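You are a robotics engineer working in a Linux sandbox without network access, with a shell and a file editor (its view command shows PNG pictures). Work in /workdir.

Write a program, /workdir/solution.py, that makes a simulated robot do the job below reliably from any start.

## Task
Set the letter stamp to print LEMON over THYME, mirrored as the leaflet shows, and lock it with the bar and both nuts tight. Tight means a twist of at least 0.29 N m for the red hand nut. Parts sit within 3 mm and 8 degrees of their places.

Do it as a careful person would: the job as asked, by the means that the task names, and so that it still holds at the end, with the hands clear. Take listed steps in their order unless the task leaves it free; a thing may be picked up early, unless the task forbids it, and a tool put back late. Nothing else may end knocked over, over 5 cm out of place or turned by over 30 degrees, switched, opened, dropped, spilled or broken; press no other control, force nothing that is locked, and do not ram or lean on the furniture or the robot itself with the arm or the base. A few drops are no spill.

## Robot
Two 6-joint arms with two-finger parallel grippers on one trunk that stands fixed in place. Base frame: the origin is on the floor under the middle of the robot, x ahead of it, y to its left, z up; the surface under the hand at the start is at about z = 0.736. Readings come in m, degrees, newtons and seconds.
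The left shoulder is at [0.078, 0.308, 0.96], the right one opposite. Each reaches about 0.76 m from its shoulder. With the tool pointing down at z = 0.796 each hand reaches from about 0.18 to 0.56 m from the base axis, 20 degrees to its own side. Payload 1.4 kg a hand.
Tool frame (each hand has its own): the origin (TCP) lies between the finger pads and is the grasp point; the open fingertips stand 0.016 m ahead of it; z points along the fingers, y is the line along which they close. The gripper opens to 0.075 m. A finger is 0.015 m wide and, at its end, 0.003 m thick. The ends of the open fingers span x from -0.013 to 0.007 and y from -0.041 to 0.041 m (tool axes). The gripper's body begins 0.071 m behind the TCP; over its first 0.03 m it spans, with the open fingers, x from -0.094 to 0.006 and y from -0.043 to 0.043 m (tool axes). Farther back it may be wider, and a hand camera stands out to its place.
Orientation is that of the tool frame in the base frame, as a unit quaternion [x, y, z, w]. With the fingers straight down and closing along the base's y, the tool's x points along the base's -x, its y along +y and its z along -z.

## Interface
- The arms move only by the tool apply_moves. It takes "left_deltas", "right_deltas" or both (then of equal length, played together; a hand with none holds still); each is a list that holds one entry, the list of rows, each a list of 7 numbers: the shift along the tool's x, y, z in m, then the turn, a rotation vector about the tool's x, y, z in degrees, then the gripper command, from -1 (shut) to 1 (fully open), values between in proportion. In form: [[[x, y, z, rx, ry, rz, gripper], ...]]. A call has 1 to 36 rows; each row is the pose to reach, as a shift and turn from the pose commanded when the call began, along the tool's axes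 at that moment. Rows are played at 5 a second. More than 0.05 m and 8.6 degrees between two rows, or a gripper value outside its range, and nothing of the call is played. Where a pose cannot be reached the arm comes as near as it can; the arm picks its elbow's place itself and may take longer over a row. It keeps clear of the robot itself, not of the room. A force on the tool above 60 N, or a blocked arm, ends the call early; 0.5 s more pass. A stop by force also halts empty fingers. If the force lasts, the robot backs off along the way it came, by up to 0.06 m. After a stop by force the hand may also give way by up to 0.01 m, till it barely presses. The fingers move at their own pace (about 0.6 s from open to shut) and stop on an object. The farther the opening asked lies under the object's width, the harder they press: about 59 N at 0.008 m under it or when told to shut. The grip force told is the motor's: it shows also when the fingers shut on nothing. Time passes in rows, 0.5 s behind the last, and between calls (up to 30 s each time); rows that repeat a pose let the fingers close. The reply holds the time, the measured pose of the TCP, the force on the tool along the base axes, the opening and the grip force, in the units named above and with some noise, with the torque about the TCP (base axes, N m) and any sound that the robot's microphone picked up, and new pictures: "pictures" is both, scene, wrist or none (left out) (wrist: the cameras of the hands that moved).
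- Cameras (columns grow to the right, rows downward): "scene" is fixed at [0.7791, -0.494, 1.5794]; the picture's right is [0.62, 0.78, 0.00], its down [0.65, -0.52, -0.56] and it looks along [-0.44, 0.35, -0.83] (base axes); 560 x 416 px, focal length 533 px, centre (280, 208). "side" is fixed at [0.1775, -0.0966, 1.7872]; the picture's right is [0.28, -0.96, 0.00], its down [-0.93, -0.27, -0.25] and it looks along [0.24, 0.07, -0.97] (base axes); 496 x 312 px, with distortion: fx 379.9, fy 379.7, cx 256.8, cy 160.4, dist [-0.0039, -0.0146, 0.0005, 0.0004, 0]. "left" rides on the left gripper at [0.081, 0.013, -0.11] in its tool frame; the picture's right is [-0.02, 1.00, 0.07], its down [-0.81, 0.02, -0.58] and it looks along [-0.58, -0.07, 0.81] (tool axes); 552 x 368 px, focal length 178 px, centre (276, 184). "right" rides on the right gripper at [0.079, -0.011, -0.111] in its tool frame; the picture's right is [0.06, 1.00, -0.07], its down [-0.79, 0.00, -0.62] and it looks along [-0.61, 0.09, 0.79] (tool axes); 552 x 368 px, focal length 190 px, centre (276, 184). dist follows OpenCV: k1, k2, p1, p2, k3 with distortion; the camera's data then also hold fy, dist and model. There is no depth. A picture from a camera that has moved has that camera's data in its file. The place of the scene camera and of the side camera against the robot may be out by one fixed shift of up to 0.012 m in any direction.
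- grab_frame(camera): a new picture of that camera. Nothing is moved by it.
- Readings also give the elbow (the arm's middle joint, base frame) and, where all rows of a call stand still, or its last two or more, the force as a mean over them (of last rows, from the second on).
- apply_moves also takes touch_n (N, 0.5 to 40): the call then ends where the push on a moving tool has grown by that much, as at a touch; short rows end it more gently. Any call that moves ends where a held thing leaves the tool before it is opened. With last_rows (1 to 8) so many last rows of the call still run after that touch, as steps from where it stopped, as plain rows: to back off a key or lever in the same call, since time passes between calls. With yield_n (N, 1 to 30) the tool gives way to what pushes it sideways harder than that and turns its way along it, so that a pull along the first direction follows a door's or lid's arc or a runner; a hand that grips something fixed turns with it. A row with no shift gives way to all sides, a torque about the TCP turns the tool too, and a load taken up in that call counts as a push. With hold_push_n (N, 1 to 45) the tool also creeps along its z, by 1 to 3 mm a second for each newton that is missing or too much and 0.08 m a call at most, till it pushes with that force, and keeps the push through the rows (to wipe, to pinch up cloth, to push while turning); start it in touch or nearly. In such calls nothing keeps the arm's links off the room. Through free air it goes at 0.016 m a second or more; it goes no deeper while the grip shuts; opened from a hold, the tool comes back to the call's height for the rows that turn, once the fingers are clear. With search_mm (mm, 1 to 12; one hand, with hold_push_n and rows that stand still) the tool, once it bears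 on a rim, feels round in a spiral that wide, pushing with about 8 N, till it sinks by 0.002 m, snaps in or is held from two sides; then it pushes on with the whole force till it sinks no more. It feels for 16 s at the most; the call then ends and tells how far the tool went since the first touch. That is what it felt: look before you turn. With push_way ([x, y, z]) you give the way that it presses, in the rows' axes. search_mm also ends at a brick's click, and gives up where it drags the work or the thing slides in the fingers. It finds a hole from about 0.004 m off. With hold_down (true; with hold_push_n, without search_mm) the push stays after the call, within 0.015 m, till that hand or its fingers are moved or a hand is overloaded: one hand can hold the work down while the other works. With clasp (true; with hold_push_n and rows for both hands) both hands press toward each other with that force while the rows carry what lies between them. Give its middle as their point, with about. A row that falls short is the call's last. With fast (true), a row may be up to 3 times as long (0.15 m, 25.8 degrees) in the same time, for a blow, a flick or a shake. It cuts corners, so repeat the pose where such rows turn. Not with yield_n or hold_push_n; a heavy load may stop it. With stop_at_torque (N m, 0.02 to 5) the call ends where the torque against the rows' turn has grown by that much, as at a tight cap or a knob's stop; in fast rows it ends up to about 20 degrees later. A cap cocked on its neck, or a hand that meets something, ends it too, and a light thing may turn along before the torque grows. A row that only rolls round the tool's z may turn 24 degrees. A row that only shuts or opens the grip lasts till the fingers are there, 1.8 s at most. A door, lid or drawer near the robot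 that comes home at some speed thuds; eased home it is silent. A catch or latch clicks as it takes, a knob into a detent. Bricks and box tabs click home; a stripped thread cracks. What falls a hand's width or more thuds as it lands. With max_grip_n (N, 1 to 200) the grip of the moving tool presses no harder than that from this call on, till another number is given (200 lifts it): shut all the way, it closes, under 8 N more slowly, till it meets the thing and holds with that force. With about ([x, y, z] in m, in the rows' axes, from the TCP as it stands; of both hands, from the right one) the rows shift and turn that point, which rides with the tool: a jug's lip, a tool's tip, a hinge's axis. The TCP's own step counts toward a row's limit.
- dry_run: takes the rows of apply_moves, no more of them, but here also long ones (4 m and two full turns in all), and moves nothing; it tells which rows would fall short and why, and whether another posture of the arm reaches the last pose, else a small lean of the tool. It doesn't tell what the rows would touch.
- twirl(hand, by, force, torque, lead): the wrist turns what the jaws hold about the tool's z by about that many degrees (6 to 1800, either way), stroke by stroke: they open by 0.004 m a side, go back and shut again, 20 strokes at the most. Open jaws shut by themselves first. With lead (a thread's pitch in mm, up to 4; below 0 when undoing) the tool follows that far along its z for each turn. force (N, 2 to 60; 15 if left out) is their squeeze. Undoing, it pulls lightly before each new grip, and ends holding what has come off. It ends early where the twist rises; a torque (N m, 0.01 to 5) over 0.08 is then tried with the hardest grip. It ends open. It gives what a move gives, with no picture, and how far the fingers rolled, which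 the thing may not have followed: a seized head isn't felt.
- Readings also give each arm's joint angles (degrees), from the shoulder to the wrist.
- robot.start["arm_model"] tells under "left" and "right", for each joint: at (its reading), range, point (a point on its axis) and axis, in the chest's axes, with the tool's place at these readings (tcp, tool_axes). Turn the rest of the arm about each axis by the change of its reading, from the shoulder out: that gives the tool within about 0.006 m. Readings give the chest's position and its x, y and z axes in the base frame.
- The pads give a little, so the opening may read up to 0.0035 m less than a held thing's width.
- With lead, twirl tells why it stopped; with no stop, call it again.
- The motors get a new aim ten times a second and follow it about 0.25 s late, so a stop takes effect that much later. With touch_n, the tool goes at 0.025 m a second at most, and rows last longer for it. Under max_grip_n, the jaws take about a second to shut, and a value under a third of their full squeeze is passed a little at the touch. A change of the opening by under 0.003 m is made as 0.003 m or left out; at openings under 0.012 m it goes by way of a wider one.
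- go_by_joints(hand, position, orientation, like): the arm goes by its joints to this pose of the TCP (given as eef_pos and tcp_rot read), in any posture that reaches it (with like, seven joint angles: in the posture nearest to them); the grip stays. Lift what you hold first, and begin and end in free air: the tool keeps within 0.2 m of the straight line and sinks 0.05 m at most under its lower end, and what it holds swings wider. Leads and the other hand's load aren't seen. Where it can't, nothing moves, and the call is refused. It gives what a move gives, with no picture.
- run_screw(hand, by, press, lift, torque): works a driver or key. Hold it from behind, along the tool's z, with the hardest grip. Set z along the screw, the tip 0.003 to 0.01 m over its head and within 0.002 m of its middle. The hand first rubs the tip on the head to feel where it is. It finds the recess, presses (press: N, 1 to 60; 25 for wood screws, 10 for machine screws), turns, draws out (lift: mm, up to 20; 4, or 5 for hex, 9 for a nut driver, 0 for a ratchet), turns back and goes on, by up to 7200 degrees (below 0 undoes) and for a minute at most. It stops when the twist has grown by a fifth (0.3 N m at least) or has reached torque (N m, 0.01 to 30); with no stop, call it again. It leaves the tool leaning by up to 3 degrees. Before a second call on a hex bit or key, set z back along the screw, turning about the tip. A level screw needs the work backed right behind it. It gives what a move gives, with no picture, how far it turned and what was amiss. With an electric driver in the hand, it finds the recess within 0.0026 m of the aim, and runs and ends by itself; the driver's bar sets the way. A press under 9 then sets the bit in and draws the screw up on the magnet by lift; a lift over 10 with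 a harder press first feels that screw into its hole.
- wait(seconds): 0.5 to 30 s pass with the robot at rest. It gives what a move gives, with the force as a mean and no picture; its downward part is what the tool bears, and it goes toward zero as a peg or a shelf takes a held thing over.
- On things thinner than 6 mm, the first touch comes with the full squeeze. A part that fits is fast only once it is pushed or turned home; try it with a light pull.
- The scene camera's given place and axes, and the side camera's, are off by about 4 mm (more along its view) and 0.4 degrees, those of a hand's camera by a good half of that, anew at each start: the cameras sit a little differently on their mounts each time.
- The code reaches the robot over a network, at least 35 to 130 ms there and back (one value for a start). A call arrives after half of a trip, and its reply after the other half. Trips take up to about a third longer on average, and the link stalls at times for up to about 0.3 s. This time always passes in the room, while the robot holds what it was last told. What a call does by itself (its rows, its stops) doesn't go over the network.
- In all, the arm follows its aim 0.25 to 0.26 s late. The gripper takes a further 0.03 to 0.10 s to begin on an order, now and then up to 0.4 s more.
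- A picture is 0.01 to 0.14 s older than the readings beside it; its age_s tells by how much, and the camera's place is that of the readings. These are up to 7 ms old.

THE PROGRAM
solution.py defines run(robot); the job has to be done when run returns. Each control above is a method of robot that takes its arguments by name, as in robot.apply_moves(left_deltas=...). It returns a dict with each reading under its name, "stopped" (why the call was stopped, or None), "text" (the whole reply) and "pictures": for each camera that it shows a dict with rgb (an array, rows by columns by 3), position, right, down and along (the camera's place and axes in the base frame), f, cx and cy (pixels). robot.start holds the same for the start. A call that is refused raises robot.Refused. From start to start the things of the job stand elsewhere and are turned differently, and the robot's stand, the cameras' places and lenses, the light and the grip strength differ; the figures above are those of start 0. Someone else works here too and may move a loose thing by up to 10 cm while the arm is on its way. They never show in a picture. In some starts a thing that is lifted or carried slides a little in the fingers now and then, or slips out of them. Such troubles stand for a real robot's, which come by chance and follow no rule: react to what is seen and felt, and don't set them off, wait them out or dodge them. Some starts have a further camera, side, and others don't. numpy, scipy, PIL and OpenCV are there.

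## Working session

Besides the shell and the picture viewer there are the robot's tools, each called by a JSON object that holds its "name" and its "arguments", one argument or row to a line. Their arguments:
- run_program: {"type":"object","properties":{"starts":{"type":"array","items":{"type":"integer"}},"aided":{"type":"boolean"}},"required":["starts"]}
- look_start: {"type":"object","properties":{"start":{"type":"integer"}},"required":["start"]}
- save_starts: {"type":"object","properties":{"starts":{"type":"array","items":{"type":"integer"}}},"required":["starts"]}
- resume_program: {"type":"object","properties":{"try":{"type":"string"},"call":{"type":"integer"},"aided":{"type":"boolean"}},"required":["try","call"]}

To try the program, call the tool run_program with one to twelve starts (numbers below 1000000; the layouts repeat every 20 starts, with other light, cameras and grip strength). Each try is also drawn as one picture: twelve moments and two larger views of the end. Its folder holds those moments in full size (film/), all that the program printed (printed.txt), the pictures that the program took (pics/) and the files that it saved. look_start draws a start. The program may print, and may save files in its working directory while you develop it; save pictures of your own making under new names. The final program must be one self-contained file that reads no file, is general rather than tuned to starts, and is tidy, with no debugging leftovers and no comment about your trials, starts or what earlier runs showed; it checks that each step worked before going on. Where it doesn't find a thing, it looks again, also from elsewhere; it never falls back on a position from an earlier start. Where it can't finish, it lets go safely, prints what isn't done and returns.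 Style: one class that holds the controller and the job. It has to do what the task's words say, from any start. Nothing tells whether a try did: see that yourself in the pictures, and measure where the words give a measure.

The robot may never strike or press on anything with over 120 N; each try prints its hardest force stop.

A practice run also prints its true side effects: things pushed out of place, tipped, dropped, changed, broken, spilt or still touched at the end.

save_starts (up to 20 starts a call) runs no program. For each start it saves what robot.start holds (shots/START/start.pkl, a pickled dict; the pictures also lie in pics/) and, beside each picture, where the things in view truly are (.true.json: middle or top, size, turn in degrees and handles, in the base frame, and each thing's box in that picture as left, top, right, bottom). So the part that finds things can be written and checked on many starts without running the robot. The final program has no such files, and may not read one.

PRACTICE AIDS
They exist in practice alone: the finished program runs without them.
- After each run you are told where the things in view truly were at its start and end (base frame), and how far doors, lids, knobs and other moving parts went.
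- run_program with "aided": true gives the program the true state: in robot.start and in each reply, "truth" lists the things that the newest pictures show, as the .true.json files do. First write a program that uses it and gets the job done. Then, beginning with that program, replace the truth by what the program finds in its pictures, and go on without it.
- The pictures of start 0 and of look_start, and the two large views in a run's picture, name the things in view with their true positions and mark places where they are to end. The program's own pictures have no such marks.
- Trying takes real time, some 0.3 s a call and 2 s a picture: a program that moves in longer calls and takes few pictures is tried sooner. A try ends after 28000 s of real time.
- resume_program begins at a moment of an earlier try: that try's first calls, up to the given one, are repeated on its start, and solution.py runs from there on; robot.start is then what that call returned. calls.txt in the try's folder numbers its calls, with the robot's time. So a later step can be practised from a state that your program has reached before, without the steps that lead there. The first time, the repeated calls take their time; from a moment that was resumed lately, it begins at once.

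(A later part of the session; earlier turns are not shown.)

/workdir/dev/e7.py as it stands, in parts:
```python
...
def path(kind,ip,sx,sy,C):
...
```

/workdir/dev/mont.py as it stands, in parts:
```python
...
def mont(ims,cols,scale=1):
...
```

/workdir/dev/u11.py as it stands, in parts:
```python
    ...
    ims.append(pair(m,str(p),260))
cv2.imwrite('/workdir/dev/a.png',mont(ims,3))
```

{"name": "run_program", "arguments": {
  "starts": [542,543,544,545,546,547,548,549,550,551,552,553]
}}

```text
start 542: the program ran to its end; ended at 1951 s after 1048 calls; force stops 0; side effects: none; picture: runs/060_start542/film.png
truly, at the start (base frame, m): letter stamp block middle [0.585, 0.149, 0.764], turned -6.0 degrees; letter l block middle [0.513, 0.425, 0.76], turned -176.0 degrees; letter e block middle [0.356, 0.027, 0.756], turned -157.0 degrees; letter m block middle [0.431, 0.155, 0.756], turned -175.0 degrees; letter o block middle [0.676, 0.04, 0.756], turned 33.0 degrees; letter n block middle [0.424, 0.32, 0.756], turned 90.0 degrees; letter t block middle [0.431, -0.17, 0.756], turned -169.0 degrees; letter h block middle [0.473, 0.504, 0.756], turned 138.0 degrees; letter y block middle [0.628, 0.431, 0.76], turned 80.0 degrees; letter m block middle [0.59, -0.004, 0.756], turned -26.0 degrees; letter e block middle [0.391, 0.123, 0.756], turned 8.0 degrees; brass lock bar middle [0.436, 0.014, 0.744], turned -92.0 degrees; red hand nut middle [0.446, 0.199, 0.746], turned 159.0 degrees; red hand nut middle [0.508, -0.299, 0.746], turned -107.0 degrees; letter a block middle [0.531, 0.314, 0.76], turned -97.0 degrees; long type mat middle [0.567, 0.338, 0.742], turned -92.0 degrees
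truly, at the end (base frame, m): letter stamp block middle [0.427, 0.001, 0.764], turned 51.0 degrees; letter l block middle [0.434, 0.037, 0.78], turned 51.0 degrees; letter e block middle [0.419, -0.036, 0.78], turned 51.0 degrees; letter m block middle [0.43, -0.023, 0.78], turned 51.0 degrees; letter o block middle [0.403, -0.001, 0.78], turned 51.0 degrees; letter n block middle [0.393, -0.014, 0.78], turned 51.0 degrees; letter t block middle [0.461, 0.015, 0.78], turned 51.0 degrees; letter h block middle [0.451, 0.003, 0.78], turned 51.0 degrees; letter y block middle [0.44, -0.01, 0.78], turned 51.0 degrees; letter m block middle [0.414, 0.011, 0.78], turned 51.0 degrees; letter e block middle [0.424, 0.024, 0.78], turned 51.0 degrees; brass lock bar middle [0.427, 0.001, 0.776], turned -129.0 degrees; red hand nut middle [0.473, 0.057, 0.786], turned 67.0 degrees; red hand nut middle [0.382, -0.055, 0.786], turned -50.0 degrees; letter a block middle [0.531, 0.314, 0.76], turned -97.0 degrees; long type mat middle [0.567, 0.338, 0.742], turned -92.0 degrees

start 543: the program ran to its end; ended at 1615 s after 969 calls; force stops 0; side effects: none; picture: runs/060_start543/film.png
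truly, at the start (base frame, m): letter stamp block middle [0.527, -0.191, 0.756], turned -171.0 degrees; letter l block middle [0.352, 0.088, 0.748], turned 137.0 degrees; letter e block middle [0.413, -0.288, 0.748], turned -35.0 degrees; letter m block middle [0.358, -0.432, 0.748], turned 26.0 degrees; letter o block middle [0.415, 0.087, 0.75], turned 91.0 degrees; letter n block middle [0.509, -0.02, 0.748], turned 70.0 degrees; letter t block middle [0.364, 0.178, 0.748], turned -14.0 degrees; letter h block middle [0.654, -0.128, 0.748], turned 113.0 degrees; letter y block middle [0.421, -0.078, 0.748], turned 179.0 degrees; letter m block middle [0.699, -0.344, 0.748], turned 153.0 degrees; letter e block middle [0.526, -0.062, 0.748], turned 39.0 degrees; brass lock bar middle [0.369, -0.078, 0.736], turned -85.0 degrees; red hand nut middle [0.696, 0.133, 0.738], turned 168.0 degrees; red hand nut middle [0.316, -0.054, 0.738], turned 106.0 degrees; short type mat middle [0.536, -0.345, 0.734], turned -86.0 degrees; letter r block middle [0.534, 0.156, 0.752], turned -84.0 degrees
truly, at the end (base frame, m): letter stamp block middle [0.405, -0.11, 0.756], turned -87.0 degrees; letter l block middle [0.386, -0.077, 0.772], turned 92.0 degrees; letter e block middle [0.423, -0.141, 0.772], turned 92.0 degrees; letter m block middle [0.388, -0.11, 0.772], turned 93.0 degrees; letter o block middle [0.388, -0.126, 0.772], turned 92.0 degrees; letter n block middle [0.389, -0.143, 0.772], turned 93.0 degrees; letter t block middle [0.42, -0.076, 0.772], turned 92.0 degrees; letter h block middle [0.421, -0.093, 0.772], turned 93.0 degrees; letter y block middle [0.422, -0.108, 0.772], turned 93.0 degrees; letter m block middle [0.422, -0.125, 0.772], turned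 93.0 degrees; letter e block middle [0.387, -0.094, 0.772], turned 92.0 degrees; brass lock bar middle [0.405, -0.109, 0.767], turned -87.0 degrees; red hand nut middle [0.408, -0.181, 0.778], turned 164.0 degrees; red hand nut middle [0.401, -0.038, 0.778], turned 41.0 degrees; short type mat middle [0.536, -0.345, 0.734], turned -86.0 degrees; letter a block middle [0.468, 0.101, 0.752], turned -91.0 degrees

start 544: the program ran to its end; ended at 1671 s after 924 calls; force stops 0; side effects: none; picture: runs/060_start544/film.png
truly, at the start (base frame, m): letter stamp block middle [0.502, -0.185, 0.758], turned -52.0 degrees; letter l block middle [0.584, 0.297, 0.749], turned 169.0 degrees; letter e block middle [0.508, -0.37, 0.753], turned -148.0 degrees; letter m block middle [0.311, -0.067, 0.749], turned -145.0 degrees; letter o block middle [0.649, -0.201, 0.749], turned -63.0 degrees; letter n block middle [0.309, -0.44, 0.749], turned 66.0 degrees; letter t block middle [0.382, 0.084, 0.749], turned -86.0 degrees; letter h block middle [0.351, -0.21, 0.749], turned -66.0 degrees; letter y block middle [0.608, -0.436, 0.749], turned -25.0 degrees; letter m block middle [0.634, -0.117, 0.749], turned 180.0 degrees; letter e block middle [0.701, 0.162, 0.749], turned -118.0 degrees; brass lock bar middle [0.384, -0.105, 0.736], turned -92.0 degrees; red hand nut middle [0.4, 0.161, 0.739], turned 102.0 degrees; red hand nut middle [0.352, -0.269, 0.739], turned 124.0 degrees; letter a block middle [0.495, 0.082, 0.753], turned -98.0 degrees; short type mat middle [0.491, -0.417, 0.734], turned -83.0 degrees
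truly, at the end (base frame, m): letter stamp block middle [0.385, -0.1, 0.758], turned -92.0 degrees; letter l block middle [0.368, -0.065, 0.774], turned 88.0 degrees; letter e block middle [0.368, -0.083, 0.774], turned 88.0 degrees; letter m block middle [0.367, -0.1, 0.774], turned 88.0 degrees; letter o block middle [0.367, -0.117, 0.774], turned -92.0 degrees; letter n block middle [0.367, -0.135, 0.774], turned 88.0 degrees; letter t block middle [0.405, -0.067, 0.774], turned 88.0 degrees; letter h block middle [0.404, -0.084, 0.774], turned -92.0 degrees; letter y block middle [0.404, -0.101, 0.774], turned 88.0 degrees; letter m block middle [0.403, -0.119, 0.774], turned 88.0 degrees; letter e block middle [0.402, -0.136, 0.774], turned 88.0 degrees; brass lock bar middle [0.385, -0.101, 0.77], turned -92.0 degrees; red hand nut middle [0.388, -0.024, 0.781], turned -86.0 degrees; red hand nut middle [0.383, -0.176, 0.781], turned -2.0 degrees; short type mat middle [0.491, -0.417, 0.734], turned -83.0 degrees; letter a block middle [0.495, 0.082, 0.753], turned -98.0 degrees

start 545: the program ran to its end; ended at 1887 s after 1087 calls; force stops 0; side effects: none; picture: runs/060_start545/film.png
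truly, at the start (base frame, m): letter stamp block middle [0.414, -0.191, 0.764], turned 89.0 degrees; letter l block middle [0.527, -0.134, 0.756], turned -162.0 degrees; letter e block middle [0.201, -0.368, 0.756], turned -143.0 degrees; letter m block middle [0.506, -0.101, 0.756], turned -60.0 degrees; letter o block middle [0.255, 0.115, 0.756], turned -141.0 degrees; letter n block middle [0.26, -0.388, 0.756], turned 112.0 degrees; letter t block middle [0.551, -0.231, 0.756], turned 54.0 degrees; letter h block middle [0.486, -0.522, 0.756], turned 80.0 degrees; letter y block middle [0.432, -0.073, 0.756], turned -111.0 degrees; letter m block middle [0.346, -0.098, 0.756], turned 30.0 degrees; letter e block middle [0.541, 0.044, 0.756], turned -102.0 degrees; brass lock bar middle [0.243, -0.255, 0.744], turned -94.0 degrees; red hand nut middle [0.535, 0.195, 0.746], turned -109.0 degrees; red hand nut middle [0.316, -0.208, 0.746], turned 46.0 degrees; letter a block middle [0.377, 0.044, 0.76], turned -95.0 degrees; long type mat middle [0.412, 0.069, 0.742], turned -90.0 degrees
truly, at the end (base frame, m): letter stamp block middle [0.331, -0.168, 0.764], turned 90.0 degrees; letter l block middle [0.349, -0.201, 0.78], turned -90.0 degrees; letter e block middle [0.314, -0.135, 0.78], turned -89.0 degrees; letter m block middle [0.314, -0.151, 0.78], turned -90.0 degrees; letter o block middle [0.349, -0.151, 0.78], turned -90.0 degrees; letter n block middle [0.348, -0.134, 0.78], turned -90.0 degrees; letter t block middle [0.315, -0.201, 0.78], turned -89.0 degrees; letter h block middle [0.315, -0.185, 0.78], turned -89.0 degrees; letter y block middle [0.315, -0.168, 0.78], turned -89.0 degrees; letter m block middle [0.349, -0.168, 0.78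], turned -90.0 degrees; letter e block middle [0.349, -0.184, 0.78], turned -90.0 degrees; brass lock bar middle [0.332, -0.168, 0.776], turned 90.0 degrees; red hand nut middle [0.331, -0.096, 0.786], turned 137.0 degrees; red hand nut middle [0.332, -0.24, 0.786], turned -101.0 degrees; short type mat middle [0.412, -0.406, 0.742], turned -90.0 degrees; letter r block middle [0.447, 0.094, 0.76], turned -88.0 degrees

start 546: the program ran to its end; ended at 2093 s after 1085 calls; force stops 0; side effects: none; picture: runs/060_start546/film.png
truly, at the start (base frame, m): letter stamp block middle [0.546, -0.028, 0.764], turned -172.0 degrees; letter l block middle [0.702, -0.281, 0.756], turned 93.0 degrees; letter e block middle [0.461, 0.337, 0.756], turned 179.0 degrees; letter m block middle [0.489, -0.119, 0.756], turned 120.0 degrees; letter o block middle [0.625, 0.183, 0.756], turned 4.0 degrees; letter n block middle [0.507, -0.477, 0.756], turned -146.0 degrees; letter t block middle [0.672, 0.09, 0.756], turned -4.0 degrees; letter h block middle [0.353, 0.039, 0.756], turned 23.0 degrees; letter y block middle [0.432, -0.195, 0.756], turned -65.0 degrees; letter m block middle [0.353, 0.106, 0.756], turned -10.0 degrees; letter e block middle [0.691, 0.229, 0.756], turned 29.0 degrees; brass lock bar middle [0.404, -0.059, 0.743], turned -89.0 degrees; red hand nut middle [0.385, -0.216, 0.745], turned -38.0 degrees; red hand nut middle [0.381, -0.336, 0.745], turned 74.0 degrees; letter a block middle [0.489, 0.142, 0.76], turned -90.0 degrees; short type mat middle [0.566, -0.303, 0.741], turned -85.0 degrees
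truly, at the end (base frame, m): letter stamp block middle [0.405, -0.042, 0.764], turned 100.0 degrees; letter l block middle [0.429, -0.072, 0.781], turned -81.0 degrees; letter e block middle [0.426, -0.056, 0.781], turned -81.0 degrees; letter m block middle [0.423, -0.039, 0.781], turned -80.0 degrees; letter o block middle [0.42, -0.022, 0.781], turned -80.0 degrees; letter n block middle [0.418, -0.005, 0.781], turned -80.0 degrees; letter t block middle [0.394, -0.079, 0.781], turned -80.0 degrees; letter h block middle [0.391, -0.062, 0.781], turned 98.0 degrees; letter y block middle [0.388, -0.045, 0.781], turned -81.0 degrees; letter m block middle [0.385, -0.028, 0.781], turned -80.0 degrees; letter e block middle [0.383, -0.011, 0.781], turned -80.0 degrees; brass lock bar middle [0.406, -0.042, 0.776], turned 100.0 degrees; red hand nut middle [0.393, 0.032, 0.787], turned -23.0 degrees; red hand nut middle [0.418, -0.116, 0.787], turned 75.0 degrees; letter a block middle [0.489, 0.142, 0.76], turned -90.0 degrees; short type mat middle [0.566, -0.303, 0.741], turned -85.0 degrees

start 547: the program ran to its end; ended at 1864 s after 1043 calls; force stops 0; side effects: none; picture: runs/060_start547/film.png
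truly, at the start (base frame, m): letter stamp block middle [0.522, -0.1, 0.755], turned -95.0 degrees; letter l block middle [0.562, 0.038, 0.747], turned 25.0 degrees; letter e block middle [0.415, -0.222, 0.751], turned 135.0 degrees; letter m block middle [0.416, -0.091, 0.747], turned -145.0 degrees; letter o block middle [0.402, 0.144, 0.747], turned -105.0 degrees; letter n block middle [0.425, 0.072, 0.747], turned 95.0 degrees; letter t block middle [0.593, 0.004, 0.747], turned -5.0 degrees; letter h block middle [0.424, -0.054, 0.747], turned 62.0 degrees; letter y block middle [0.32, -0.196, 0.747], turned -11.0 degrees; letter m block middle [0.349, 0.14, 0.747], turned -87.0 degrees; letter e block middle [0.514, -0.327, 0.751], turned -125.0 degrees; brass lock bar middle [0.373, -0.005, 0.734], turned -88.0 degrees; red hand nut middle [0.365, 0.312, 0.737], turned -125.0 degrees; red hand nut middle [0.577, -0.212, 0.737], turned -30.0 degrees; short type mat middle [0.415, -0.293, 0.732], turned -58.0 degrees; letter a block middle [0.503, 0.161, 0.751], turned -98.0 degrees
truly, at the end (base frame, m): letter stamp block middle [0.431, -0.069, 0.755], turned -86.0 degrees; letter l block middle [0.412, -0.037, 0.771], turned 94.0 degrees; letter e block middle [0.413, -0.054, 0.771], turned 94.0 degrees; letter m block middle [0.414, -0.07, 0.771], turned 94.0 degrees; letter o block middle [0.416, -0.086, 0.771], turned -86.0 degrees; letter n block middle [0.417, -0.102, 0.771], turned 94.0 degrees; letter t block middle [0.446, -0.035, 0.771], turned 93.0 degrees; letter h block middle [0.447, -0.052, 0.771], turned 93.0 degrees; letter y block middle [0.448, -0.068, 0.771], turned 95.0 degrees; letter m block middle [0.45, -0.084, 0.771],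 turned 94.0 degrees; letter e block middle [0.451, -0.1, 0.771], turned 94.0 degrees; brass lock bar middle [0.431, -0.069, 0.766], turned -86.0 degrees; red hand nut middle [0.436, -0.14, 0.776], turned -127.0 degrees; red hand nut middle [0.427, 0.002, 0.776], turned -10.0 degrees; short type mat middle [0.415, -0.293, 0.732], turned -58.0 degrees; letter a block middle [0.503, 0.161, 0.751], turned -98.0 degrees

start 548: the program ran to its end; ended at 1724 s after 947 calls; force stops 0; side effects: none; picture: runs/060_start548/film.png
truly, at the start (base frame, m): letter stamp block middle [0.498, -0.089, 0.764], turned -81.0 degrees; letter l block middle [0.58, -0.216, 0.755], turned 131.0 degrees; letter e block middle [0.383, -0.356, 0.755], turned 160.0 degrees; letter m block middle [0.41, -0.019, 0.755], turned -153.0 degrees; letter o block middle [0.637, 0.232, 0.755], turned 2.0 degrees; letter n block middle [0.334, 0.033, 0.755], turned -86.0 degrees; letter t block middle [0.612, -0.182, 0.755], turned 26.0 degrees; letter h block middle [0.35, -0.24, 0.755], turned 47.0 degrees; letter y block middle [0.431, 0.246, 0.759], turned 107.0 degrees; letter m block middle [0.6, -0.073, 0.755], turned -138.0 degrees; letter e block middle [0.54, -0.424, 0.759], turned 54.0 degrees; brass lock bar middle [0.402, -0.136, 0.742], turned -101.0 degrees; red hand nut middle [0.326, -0.132, 0.745], turned -38.0 degrees; red hand nut middle [0.469, -0.229, 0.745], turned 126.0 degrees; letter a block middle [0.474, 0.122, 0.759], turned -92.0 degrees; long type mat middle [0.508, 0.149, 0.74], turned -87.0 degrees
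truly, at the end (base frame, m): letter stamp block middle [0.396, -0.09, 0.764], turned -90.0 degrees; letter l block middle [0.379, -0.056, 0.78], turned 90.0 degrees; letter e block middle [0.379, -0.073, 0.78], turned 90.0 degrees; letter m block middle [0.378, -0.09, 0.78], turned 90.0 degrees; letter o block middle [0.379, -0.107, 0.78], turned 90.0 degrees; letter n block middle [0.379, -0.124, 0.78], turned 90.0 degrees; letter t block middle [0.413, -0.056, 0.78], turned 91.0 degrees; letter h block middle [0.413, -0.073, 0.78], turned -90.0 degrees; letter y block middle [0.413, -0.09, 0.78], turned 90.0 degrees; letter m block middle [0.414, -0.107, 0.78], turned 90.0 degrees; letter e block middle [0.414, -0.124, 0.78], turned 90.0 degrees; brass lock bar middle [0.396, -0.089, 0.775], turned -90.0 degrees; red hand nut middle [0.396, -0.164, 0.786], turned 81.0 degrees; red hand nut middle [0.395, -0.015, 0.786], turned 35.0 degrees; short type mat middle [0.562, -0.355, 0.74], turned -95.0 degrees; letter a block middle [0.474, 0.122, 0.759], turned -92.0 degrees

start 549: the program ran to its end; ended at 1684 s after 935 calls; force stops 0; side effects: none; picture: runs/060_start549/film.png
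truly, at the start (base frame, m): letter stamp block middle [0.55, 0.04, 0.761], turned 175.0 degrees; letter l block middle [0.484, 0.151, 0.757], turned -157.0 degrees; letter e block middle [0.385, 0.284, 0.753], turned 111.0 degrees; letter m block middle [0.6, 0.332, 0.757], turned -157.0 degrees; letter o block middle [0.701, 0.312, 0.753], turned -37.0 degrees; letter n block middle [0.354, -0.188, 0.753], turned 44.0 degrees; letter t block middle [0.394, -0.329, 0.753], turned -66.0 degrees; letter h block middle [0.399, 0.084, 0.753], turned -8.0 degrees; letter y block middle [0.535, -0.155, 0.757], turned 106.0 degrees; letter m block middle [0.472, -0.192, 0.755], turned 68.0 degrees; letter e block middle [0.549, 0.388, 0.753], turned 111.0 degrees; brass lock bar middle [0.406, -0.072, 0.74], turned -88.0 degrees; red hand nut middle [0.561, -0.055, 0.742], turned -8.0 degrees; red hand nut middle [0.425, -0.269, 0.742], turned -96.0 degrees; letter a block middle [0.512, 0.208, 0.757], turned -90.0 degrees; short type mat middle [0.559, -0.216, 0.737], turned -82.0 degrees
truly, at the end (base frame, m): letter stamp block middle [0.43, -0.01, 0.761], turned -125.0 degrees; letter l block middle [0.435, 0.028, 0.778], turned 56.0 degrees; letter e block middle [0.425, 0.014, 0.778], turned 55.0 degrees; letter m block middle [0.415, 0.0, 0.778], turned 55.0 degrees; letter o block middle [0.406, -0.015, 0.778], turned 55.0 degrees; letter n block middle [0.395, -0.029, 0.778], turned 56.0 degrees; letter t block middle [0.465, 0.008, 0.778], turned 55.0 degrees; letter h block middle [0.456, -0.006, 0.778], turned 55.0 degrees; letter y block middle [0.446, -0.021, 0.778], turned 55.0 degrees; letter m block middle [0.435, -0.035, 0.778], turned 55.0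 degrees; letter e block middle [0.425, -0.05, 0.778], turned 56.0 degrees; brass lock bar middle [0.431, -0.01, 0.774], turned 56.0 degrees; red hand nut middle [0.474, 0.052, 0.785], turned 2.0 degrees; red hand nut middle [0.387, -0.073, 0.785], turned -104.0 degrees; letter a block middle [0.512, 0.208, 0.757], turned -90.0 degrees; long type mat middle [0.544, 0.236, 0.737], turned -84.0 degrees

start 550: the program ran to its end; ended at 1599 s after 872 calls; force stops 0; side effects: none; picture: runs/060_start550/film.png
truly, at the start (base frame, m): letter stamp block middle [0.463, -0.113, 0.766], turned -171.0 degrees; letter l block middle [0.298, -0.069, 0.758], turned -124.0 degrees; letter e block middle [0.338, -0.262, 0.758], turned -7.0 degrees; letter m block middle [0.297, -0.191, 0.758], turned 76.0 degrees; letter o block middle [0.502, -0.019, 0.758], turned 86.0 degrees; letter n block middle [0.281, 0.099, 0.758], turned -37.0 degrees; letter t block middle [0.282, 0.151, 0.758], turned -94.0 degrees; letter h block middle [0.551, 0.001, 0.758], turned -55.0 degrees; letter y block middle [0.402, -0.021, 0.758], turned -175.0 degrees; letter m block middle [0.546, 0.122, 0.758], turned -121.0 degrees; letter e block middle [0.286, -0.135, 0.758], turned -174.0 degrees; brass lock bar middle [0.322, 0.064, 0.746], turned -96.0 degrees; red hand nut middle [0.454, 0.048, 0.749], turned 124.0 degrees; red hand nut middle [0.451, -0.389, 0.749], turned 24.0 degrees; letter a block middle [0.406, 0.185, 0.762], turned -92.0 degrees; long type mat middle [0.44, 0.212, 0.744], turned -87.0 degrees
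truly, at the end (base frame, m): letter stamp block middle [0.409, -0.042, 0.766], turned 108.0 degrees; letter l block middle [0.434, -0.067, 0.782], turned -72.0 degrees; letter e block middle [0.43, -0.052, 0.782], turned -72.0 degrees; letter m block middle [0.425, -0.036, 0.782], turned -72.0 degrees; letter o block middle [0.42, -0.021, 0.782], turned 108.0 degrees; letter n block middle [0.415, -0.006, 0.782], turned -72.0 degrees; letter t block middle [0.403, -0.077, 0.782], turned -72.0 degrees; letter h block middle [0.398, -0.062, 0.782], turned -72.0 degrees; letter y block middle [0.393, -0.047, 0.782], turned -72.0 degrees; letter m block middle [0.388, -0.032, 0.782], turned -72.0 degrees; letter e block middle [0.383, -0.016, 0.782], turned -72.0 degrees; brass lock bar middle [0.409, -0.042, 0.777], turned 108.0 degrees; red hand nut middle [0.43, -0.109, 0.788], turned -66.0 degrees; red hand nut middle [0.387, 0.025, 0.788], turned -172.0 degrees; letter a block middle [0.406, 0.185, 0.762], turned -92.0 degrees; letter r block middle [0.473, 0.239, 0.762], turned -85.0 degrees

start 551: the program ran to its end; ended at 2342 s after 1348 calls; force stops 0; side effects: none; picture: runs/060_start551/film.png
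truly, at the start (base frame, m): letter stamp block middle [0.462, -0.186, 0.767], turned 139.0 degrees; letter l block middle [0.343, -0.402, 0.759], turned -63.0 degrees; letter e block middle [0.474, -0.553, 0.759], turned 70.0 degrees; letter m block middle [0.618, -0.069, 0.759], turned 156.0 degrees; letter o block middle [0.555, 0.161, 0.763], turned -127.0 degrees; letter n block middle [0.316, 0.176, 0.759], turned 18.0 degrees; letter t block middle [0.525, 0.011, 0.763], turned -120.0 degrees; letter h block middle [0.334, -0.229, 0.759], turned -170.0 degrees; letter y block middle [0.577, -0.114, 0.759], turned 26.0 degrees; letter m block middle [0.702, -0.313, 0.759], turned 93.0 degrees; letter e block middle [0.631, 0.183, 0.759], turned 168.0 degrees; brass lock bar middle [0.323, -0.117, 0.747], turned -87.0 degrees; red hand nut middle [0.366, 0.038, 0.749], turned -56.0 degrees; red hand nut middle [0.585, -0.271, 0.749], turned -151.0 degrees; letter a block middle [0.466, 0.076, 0.763], turned -99.0 degrees; short type mat middle [0.477, -0.375, 0.745], turned -93.0 degrees
truly, at the end (base frame, m): letter stamp block middle [0.377, -0.089, 0.767], turned 105.0 degrees; letter l block middle [0.401, -0.115, 0.782], turned -75.0 degrees; letter e block middle [0.353, -0.063, 0.782], turned -75.0 degrees; letter m block middle [0.393, -0.085, 0.782], turned -75.0 degrees; letter o block middle [0.388, -0.07, 0.782], turned 105.0 degrees; letter n block middle [0.384, -0.054, 0.782], turned -75.0 degrees; letter t block middle [0.37, -0.123, 0.782], turned -75.0 degrees; letter h block middle [0.365, -0.108, 0.782], turned -75.0 degrees; letter y block middle [0.361, -0.093, 0.782], turned -75.0 degrees; letter m block middle [0.357, -0.078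, 0.782], turned -75.0 degrees; letter e block middle [0.397, -0.1, 0.782], turned -75.0 degrees; brass lock bar middle [0.377, -0.089, 0.777], turned -75.0 degrees; red hand nut middle [0.394, -0.155, 0.787], turned -111.0 degrees; red hand nut middle [0.359, -0.023, 0.787], turned 157.0 degrees; short type mat middle [0.477, -0.375, 0.745], turned -93.0 degrees; long type mat middle [0.503, 0.099, 0.745], turned -93.0 degrees

start 552: the program ran to its end; ended at 1970 s after 1061 calls; force stops 0; side effects: none; picture: runs/060_start552/film.png
truly, at the start (base frame, m): letter stamp block middle [0.522, 0.033, 0.766], turned 89.0 degrees; letter l block middle [0.673, -0.286, 0.757], turned -25.0 degrees; letter e block middle [0.455, 0.234, 0.761], turned 90.0 degrees; letter m block middle [0.323, 0.094, 0.757], turned -145.0 degrees; letter o block middle [0.527, -0.265, 0.761], turned 66.0 degrees; letter n block middle [0.447, 0.406, 0.761], turned 67.0 degrees; letter t block middle [0.428, -0.195, 0.757], turned -113.0 degrees; letter h block middle [0.673, -0.105, 0.757], turned 173.0 degrees; letter y block middle [0.669, 0.076, 0.757], turned -170.0 degrees; letter m block middle [0.316, 0.319, 0.757], turned 106.0 degrees; letter e block middle [0.445, 0.129, 0.757], turned 120.0 degrees; brass lock bar middle [0.385, -0.016, 0.745], turned -111.0 degrees; red hand nut middle [0.355, 0.226, 0.747], turned -162.0 degrees; red hand nut middle [0.673, 0.012, 0.747], turned -75.0 degrees; letter a block middle [0.474, 0.3, 0.761], turned -88.0 degrees; long type mat middle [0.505, 0.329, 0.743], turned -83.0 degrees
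truly, at the end (base frame, m): letter stamp block middle [0.397, 0.007, 0.766], turned 102.0 degrees; letter l block middle [0.421, -0.022, 0.782], turned -78.0 degrees; letter e block middle [0.373, 0.036, 0.782], turned -78.0 degrees; letter m block middle [0.414, 0.01, 0.782], turned -78.0 degrees; letter o block middle [0.41, 0.027, 0.782], turned 102.0 degrees; letter n block middle [0.406, 0.043, 0.782], turned -78.0 degrees; letter t block middle [0.387, -0.03, 0.782], turned -78.0 degrees; letter h block middle [0.384, -0.014, 0.782], turned 102.0 degrees; letter y block middle [0.38, 0.003, 0.782], turned -78.0 degrees; letter m block middle [0.376, 0.019, 0.782], turned -78.0 degrees; letter e block middle [0.417, -0.006, 0.782], turned -78.0 degrees; brass lock bar middle [0.397, 0.007, 0.777], turned 102.0 degrees; red hand nut middle [0.412, -0.065, 0.788], turned 98.0 degrees; red hand nut middle [0.381, 0.078, 0.788], turned 95.0 degrees; letter a block middle [0.474, 0.3, 0.761], turned -88.0 degrees; long type mat middle [0.505, 0.329, 0.743], turned -83.0 degrees

start 553: the program ran to its end; ended at 1961 s after 1100 calls; force stops 0; side effects: none; picture: runs/060_start553/film.png
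truly, at the start (base frame, m): letter stamp block middle [0.522, 0.056, 0.762], turned 85.0 degrees; letter l block middle [0.665, 0.403, 0.754], turned 26.0 degrees; letter e block middle [0.404, -0.15, 0.754], turned 21.0 degrees; letter m block middle [0.605, -0.007, 0.754], turned -166.0 degrees; letter o block middle [0.355, 0.064, 0.754], turned -43.0 degrees; letter n block middle [0.433, 0.053, 0.754], turned 86.0 degrees; letter t block middle [0.404, -0.089, 0.754], turned 132.0 degrees; letter h block middle [0.661, 0.303, 0.754], turned 113.0 degrees; letter y block middle [0.668, -0.115, 0.754], turned 149.0 degrees; letter m block middle [0.359, -0.059, 0.754], turned -82.0 degrees; letter e block middle [0.366, 0.344, 0.754], turned -39.0 degrees; brass lock bar middle [0.408, 0.105, 0.741], turned -87.0 degrees; red hand nut middle [0.638, 0.136, 0.743], turned -77.0 degrees; red hand nut middle [0.338, 0.019, 0.743], turned 20.0 degrees; letter a block middle [0.501, 0.275, 0.758], turned -93.0 degrees; long type mat middle [0.535, 0.302, 0.738], turned -88.0 degrees
truly, at the end (base frame, m): letter stamp block middle [0.435, 0.039, 0.762], turned 63.0 degrees; letter l block middle [0.435, 0.079, 0.779], turned 63.0 degrees; letter e block middle [0.427, 0.063, 0.779], turned 63.0 degrees; letter m block middle [0.419, 0.048, 0.779], turned 62.0 degrees; letter o block middle [0.411, 0.032, 0.779], turned 62.0 degrees; letter n block middle [0.403, 0.017, 0.779], turned 63.0 degrees; letter t block middle [0.467, 0.063, 0.779], turned 64.0 degrees; letter h block middle [0.459, 0.047, 0.779], turned 64.0 degrees; letter y block middle [0.452, 0.032, 0.779], turned 63.0 degrees; letter m block middle [0.444, 0.016, 0.779], turned 63.0 degrees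; letter e block middle [0.436, 0.0, 0.779], turned 64.0 degrees; brass lock bar middle [0.435, 0.039, 0.774], turned 63.0 degrees; red hand nut middle [0.469, 0.108, 0.786], turned 141.0 degrees; red hand nut middle [0.401, -0.029, 0.786], turned -83.0 degrees; letter a block middle [0.501, 0.275, 0.758], turned -93.0 degrees; long type mat middle [0.535, 0.302, 0.738], turned -88.0 degrees
```

```bash
cd /workdir; cmp solution.py runs/060_start542/solution.py && echo same; ls runs/060_start551; head -c 600 runs/060_start551/calls.txt; echo; for d in runs/060_*; do echo "$d printed: $(cat $d/printed.txt | wc -c) go_by_joints: $(grep -n go_by_joints $d/calls.txt | cut -d: -f1 | tr '\n' ' ')"; done; python - <<'E'
import cv2,glob,numpy as np,sys
sys.path.append('dev');from mont import mont
ims=[]
for d in sorted(glob.glob('runs/060_*')):
    F=sorted(glob.glob(d+'/film/*.png'))
    F=[f for f in F if cv2.imread(f).shape==cv2.imread(F[0]).shape][:12]
    a,b=cv2.imread(F[0],0),cv2.imread(F[-1],0);im=np.dstack([a,a,b]);im=cv2.resize(im,(345,256),interpolation=cv2.INTER_AREA)
    cv2.putText(im,d[-3:],(2,12),0,.45,(0,255,255),1);ims.append(im)
cv2.imwrite('dev/a.png',mont(ims,4))
E
```

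```text
same
calls.txt
film
film.png
pics
printed.txt
solution.py
1 0.1 s grab_frame
2 0.1 s grab_frame
3 2.9 s apply_moves
4 4.8 s apply_moves
5 4.9 s grab_frame
6 5.6 s grab_frame
7 6.1 s grab_frame
8 6.5 s grab_frame
9 9.0 s apply_moves
10 9.1 s grab_frame
11 11.0 s apply_moves
12 11.1 s grab_frame
13 13.1 s apply_moves
14 13.1 s grab_frame
15 14.9 s apply_moves
16 15.0 s grab_frame
17 17.5 s apply_moves
18 17.6 s grab_frame
19 21.4 s apply_moves
20 21.4 s grab_frame
21 22.6 s apply_moves
22 22.6 s grab_frame
23 24.8 s apply_moves
24 24.9 s grab_frame
25 26.9 s apply_moves
26 26.9 s grab_frame
27 28.9 s apply_moves
28 29.0 s grab_frame
29 30.8 s apply_mov
runs/060_start542 printed: 0 go_by_joints: 883 886 1045 1047 
runs/060_start543 printed: 0 go_by_joints: 765 767 966 968 
runs/060_start544 printed: 0 go_by_joints: 767 770 921 923 
runs/060_start545 printed: 0 go_by_joints: 914 917 1083 1086 
runs/060_start546 printed: 0 go_by_joints: 858 860 1081 1084 
runs/060_start547 printed: 0 go_by_joints: 839 841 1040 1042 
runs/060_start548 printed: 0 go_by_joints: 779 782 944 946 
runs/060_start549 printed: 0 go_by_joints: 768 771 932 934 
runs/060_start550 printed: 0 go_by_joints: 723 725 868 871 
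runs/060_start551 printed: 0 go_by_joints: 1191 1193 1344 1347 
runs/060_start552 printed: 0 go_by_joints: 876 879 1057 1060 
runs/060_start553 printed: 0 go_by_joints: 922 924 1097 1099 
```

View /workdir/dev/a.png

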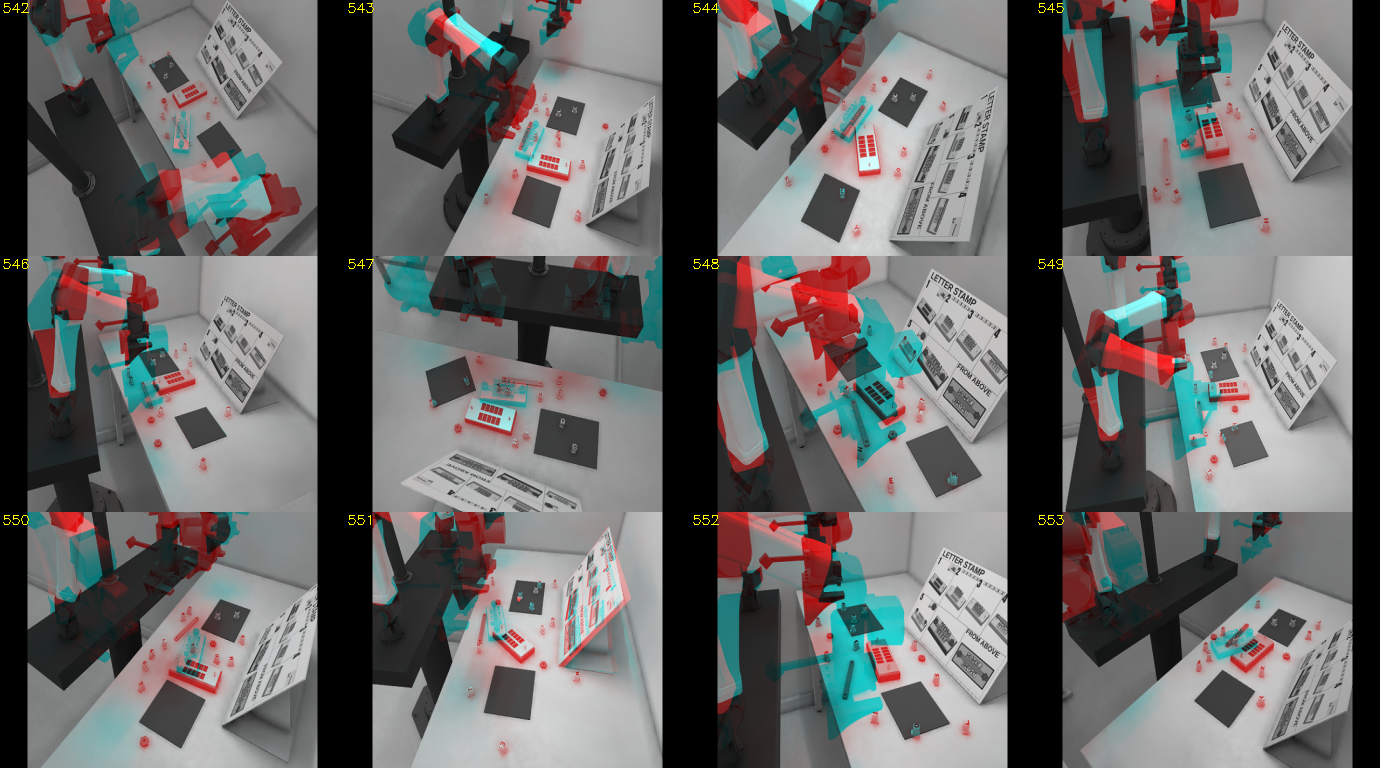

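View /workdir/runs/060_start551/film.png

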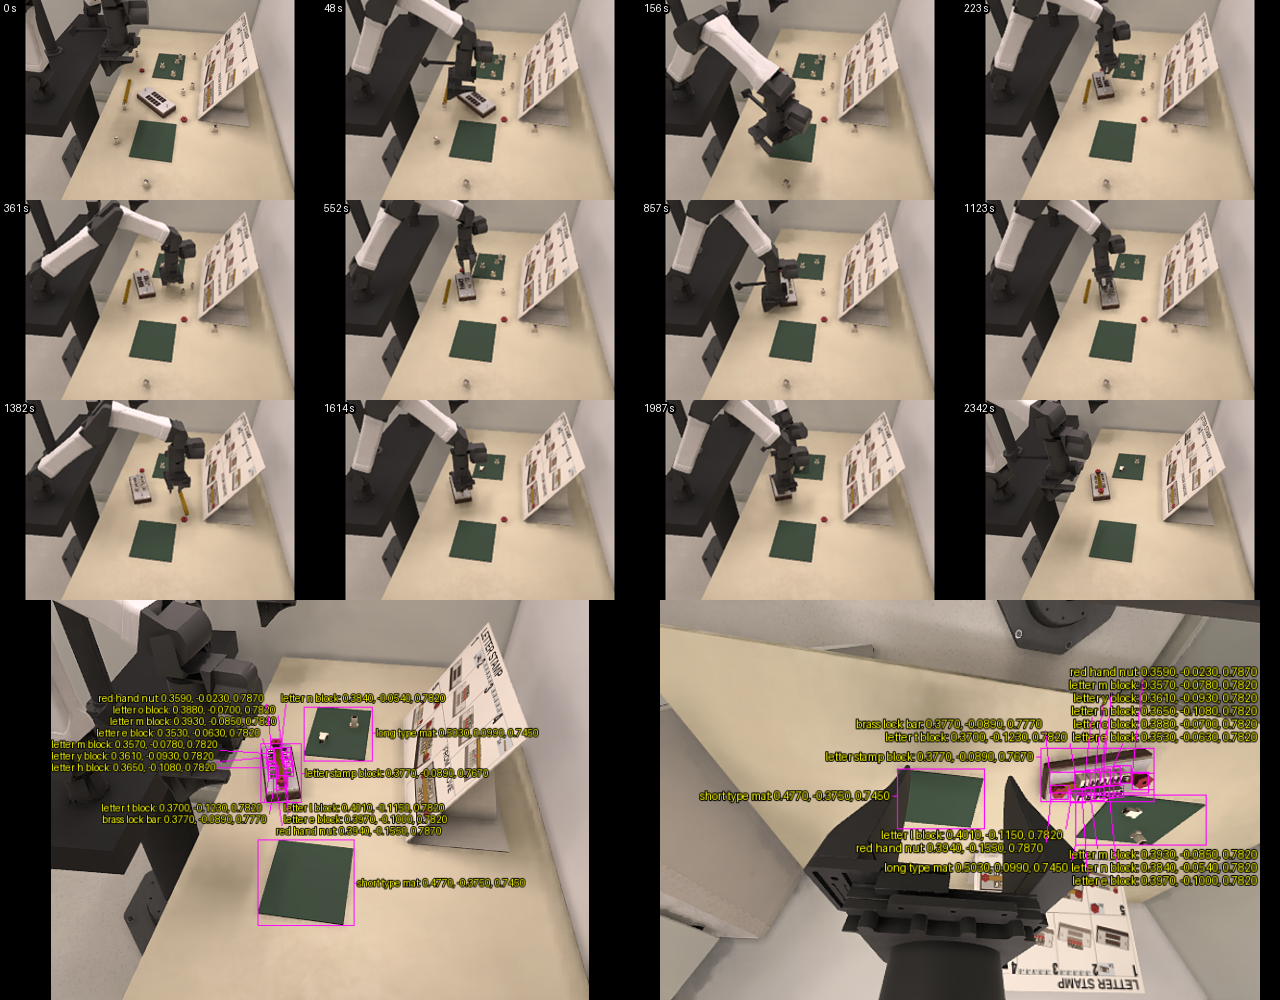

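```bash
cd /workdir; cmp solution.py runs/060_start542/solution.py && echo same; wc -l solution.py; ls runs/060_start551; ls runs/060_start551/film; ls runs/060_start551/pics | wc -l; ls runs/060_start551/pics | grep -v json | sed 's/.*_//' | sort | uniq -c; ls src dev
```

```text
same
2264 solution.py
calls.txt
film
film.png
pics
printed.txt
solution.py
00_0s.png
01_48s.png
02_156s.png
03_223s.png
04_361s.png
05_552s.png
06_857s.png
07_1123s.png
08_1382s.png
09_1614s.png
10_1987s.png
11_2342s.png
568
     82 left.png
    198 right.png
      2 scene.png
      2 side.png
dev:
a.png
a0.png
a1.png
a510.png
b.png
base.py
bench.pkl
bench.py
c.png
cal
crop.py
drift.py
e1.py
e2.py
e3.py
e4.py
e5.py
e6.py
e7.py
e8.py
ed.py
final.py
fr.py
g1.py
ins.py
k1.py
k_1.pkl
k_13.pkl
k_14.pkl
k_17.pkl
k_3.pkl
k_6.pkl
lay.py
lg.py
lib0.py
map.py
mk.sh
mkbench.py
mock.py
mont.py
nr.sh
nt.sh
o1.txt
o2.txt
obs.pkl
off.py
par.sh
pv.py
rec.py
rel.py
rs.py
same.py
sb.sh
sl.py
slips.py
sn.py
su.sh
t1.py
t10.py
t11.py
t12.py
t13.py
t14.py
t15.py
t16.py
t17.py
t18.py
t19.py
t2.py
t20.py
t21.py
t22.py
t23.py
t24.py
t25.py
t26.py
t27.py
t28.py
t29.py
t3.py
t30.py
t31.py
t32.py
t33.py
t34.py
t35.py
t36.py
t37.py
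t38.py
t39.py
t4.py
t40.py
t41.py
t42.py
t43.py
t44.py
t45.py
t46.py
t47.py
t48.py
t49.py
t5.py
t50.py
t51.py
t52.py
t53.py
t54.py
t55.py
t56.py
t57.py
t58.py
t59.py
t6.py
t60.py
t61.py
t62.py
t63.py
t64.py
t65.out
t65.py
t66.py
t67.py
t68.py
t69.py
t7.py
t70.py
t71.py
t72.py
t73.py
t74.py
t75.py
t76.py
t77.py
t78.py
t79.py
t8.py
t80.py
t81.py
t82.py
t9.py
tilts.py
tr.py
truefit.pk
truth.py
u1.py
u10.py
u11.py
u12.py
u13.py
u14.py
u2.py
u3.py
u4.py
u5.py
u6.py
u7.py
u8.py
u9.py
v0.py
v1.py
v2.py
v3.py
x_ins.py
x_nut.py
x_press.py
x_survey.py

src:
p1_geom.py
p2_shapes.py
p3_vision.py
p4_plan.py
p5_job.py
p6_look.py
p7_plan.py
p8_do.py
```

```bash
cd /workdir; ls runs/060_start551/pics | grep -E "scene|side"; cat runs/060_start551/pics/000_scene.json; python -c "
from PIL import Image
import glob
for f in sorted(glob.glob('runs/060_start551/film/*.png')): print(f, Image.open(f).size)
"; head -c 1500 runs/060_start551/calls.txt; cat dev/off.py
```

```text
000_scene.json
000_scene.png
000_side.json
000_side.png
005_scene.json
005_scene.png
008_side.json
008_side.png
{"position": [0.5467, -0.8872, 1.4373], "right": [0.9954, 0.096, 0.0], "down": [0.0661, -0.6855, -0.7251], "along": [-0.0696, 0.7218, -0.6886], "f": 469.1, "cx": 280.0, "cy": 208.0, "age_s": 0.116}runs/060_start551/film/00_0s.png (640, 400)
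runs/060_start551/film/01_48s.png (640, 400)
runs/060_start551/film/02_156s.png (640, 400)
runs/060_start551/film/03_223s.png (640, 400)
runs/060_start551/film/04_361s.png (640, 400)
runs/060_start551/film/05_552s.png (640, 400)
runs/060_start551/film/06_857s.png (640, 400)
runs/060_start551/film/07_1123s.png (640, 400)
runs/060_start551/film/08_1382s.png (640, 400)
runs/060_start551/film/09_1614s.png (640, 400)
runs/060_start551/film/10_1987s.png (640, 400)
runs/060_start551/film/11_2342s.png (640, 400)
1 0.1 s grab_frame
2 0.1 s grab_frame
3 2.9 s apply_moves
4 4.8 s apply_moves
5 4.9 s grab_frame
6 5.6 s grab_frame
7 6.1 s grab_frame
8 6.5 s grab_frame
9 9.0 s apply_moves
10 9.1 s grab_frame
11 11.0 s apply_moves
12 11.1 s grab_frame
13 13.1 s apply_moves
14 13.1 s grab_frame
15 14.9 s apply_moves
16 15.0 s grab_frame
17 17.5 s apply_moves
18 17.6 s grab_frame
19 21.4 s apply_moves
20 21.4 s grab_frame
21 22.6 s apply_moves
22 22.6 s grab_frame
23 24.8 s apply_moves
24 24.9 s grab_frame
25 26.9 s apply_moves
26 26.9 s grab_frame
27 28.9 s apply_moves
28 29.0 s grab_frame
29 30.8 s apply_moves
30 30.8 s grab_frame
31 33.6 s apply_moves
32 33.7 s grab_frame
33 35.7 s apply_moves
34 35.7 s grab_frame
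35 37.5 s apply_moves
36 37.6 s grab_frame
37 41.4 s apply_moves
38 43.6 s apply_moves
39 43.6 s grab_frame
40 45.6 s apply_moves
41 45.6 s grab_frame
42 47.6 s apply_moves
43 47.7 s grab_frame
44 49.7 s apply_moves
45 49.8 s grab_frame
46 52.0 s apply_moves
47 52.0 s grab_frame
48 54.2 s apply_moves
49 54.3 s grab_frame
50 56.5 s apply_moves
51 56.5 s grab_frame
52 58.5 s apply_moves
53 58.7 s grab_frame
54 60.9 s apply_moves
55 61.0 s grab_frame
56 62.9 s apply_moves
57 63.0 s grab_frame
58 65.0 s apply_moves
59 65.0 s grab_frame
60 68.0 s apply_moves
61 68.0 s grab_frame
62 70.0 s apply_moves
63 70.1 s grab_frame
64 72.1 s apply_moves
65 72.2 s grab_frame
66 104.3 s apply_moves
67 104.4 s grab_frame
68 106.3 s apply_moves
69 106.4 s grab_frame
70 108.7 s apply_moves
71 108.7 s# offline state from the pictures of a run with the final build
exec(open('/workdir/dev/base.py').read())
import json
def picture(d,name):
    p=json.load(open(f'/workdir/runs/{d}/pics/{name}.json'));p['rgb']=cv2.imread(f'/workdir/runs/{d}/pics/{name}.png')[...,::-1];return p
def names(d): return sorted([os.path.basename(f)[:-4] for f in glob.glob(f'/workdir/runs/{d}/pics/*.png')],key=lambda n:int(n.split('_')[0]))
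class Fake:
    class Refused(Exception): pass
    def __init__(s,d):
        s.d=d;s.start=pickle.load(open(f'/workdir/shots/{d.split("start")[1]}/start.pkl','rb'));s.name=None
    def grab_frame(s,camera): return {'pictures':{camera:picture(s.d,s.name) if s.name else s.start['pictures'][camera]}}
def see(J,name,opening=0.075):
    h=name.split('_')[1];T=camera_pose(picture(J.robot.d,name))@inv(J.arms[h].given_mount)
    J.reply=dict(J.reply,**{h+'_eef_pos':T[:3,3],h+'_tcp_rot':Rotation.from_matrix(T[:3,:3]).as_quat(),h+'_opening':opening});J.robot.name=name
    v=J.look(h);J.robot.name=None;v.name=name;return v
def boot(d):
    J=StampSetter(Fake(d));f=f'/tmp/off_{d}.pkl'
    if os.path.exists(f): vars(J).update(pickle.load(open(f,'rb')));return J
    N=[n for n in names(d) if 10<int(n.split('_')[0])<90 and n.split('_')[1] in HANDS][:28]
    J.park=lambda h:None;J.survey=lambda *a:[see(J,n) for n in N];J.look_round();del J.park,J.survey
    pickle.dump({k:v for k,v in vars(J).items() if k not in('robot','reply')},open(f,'wb'));return J
```

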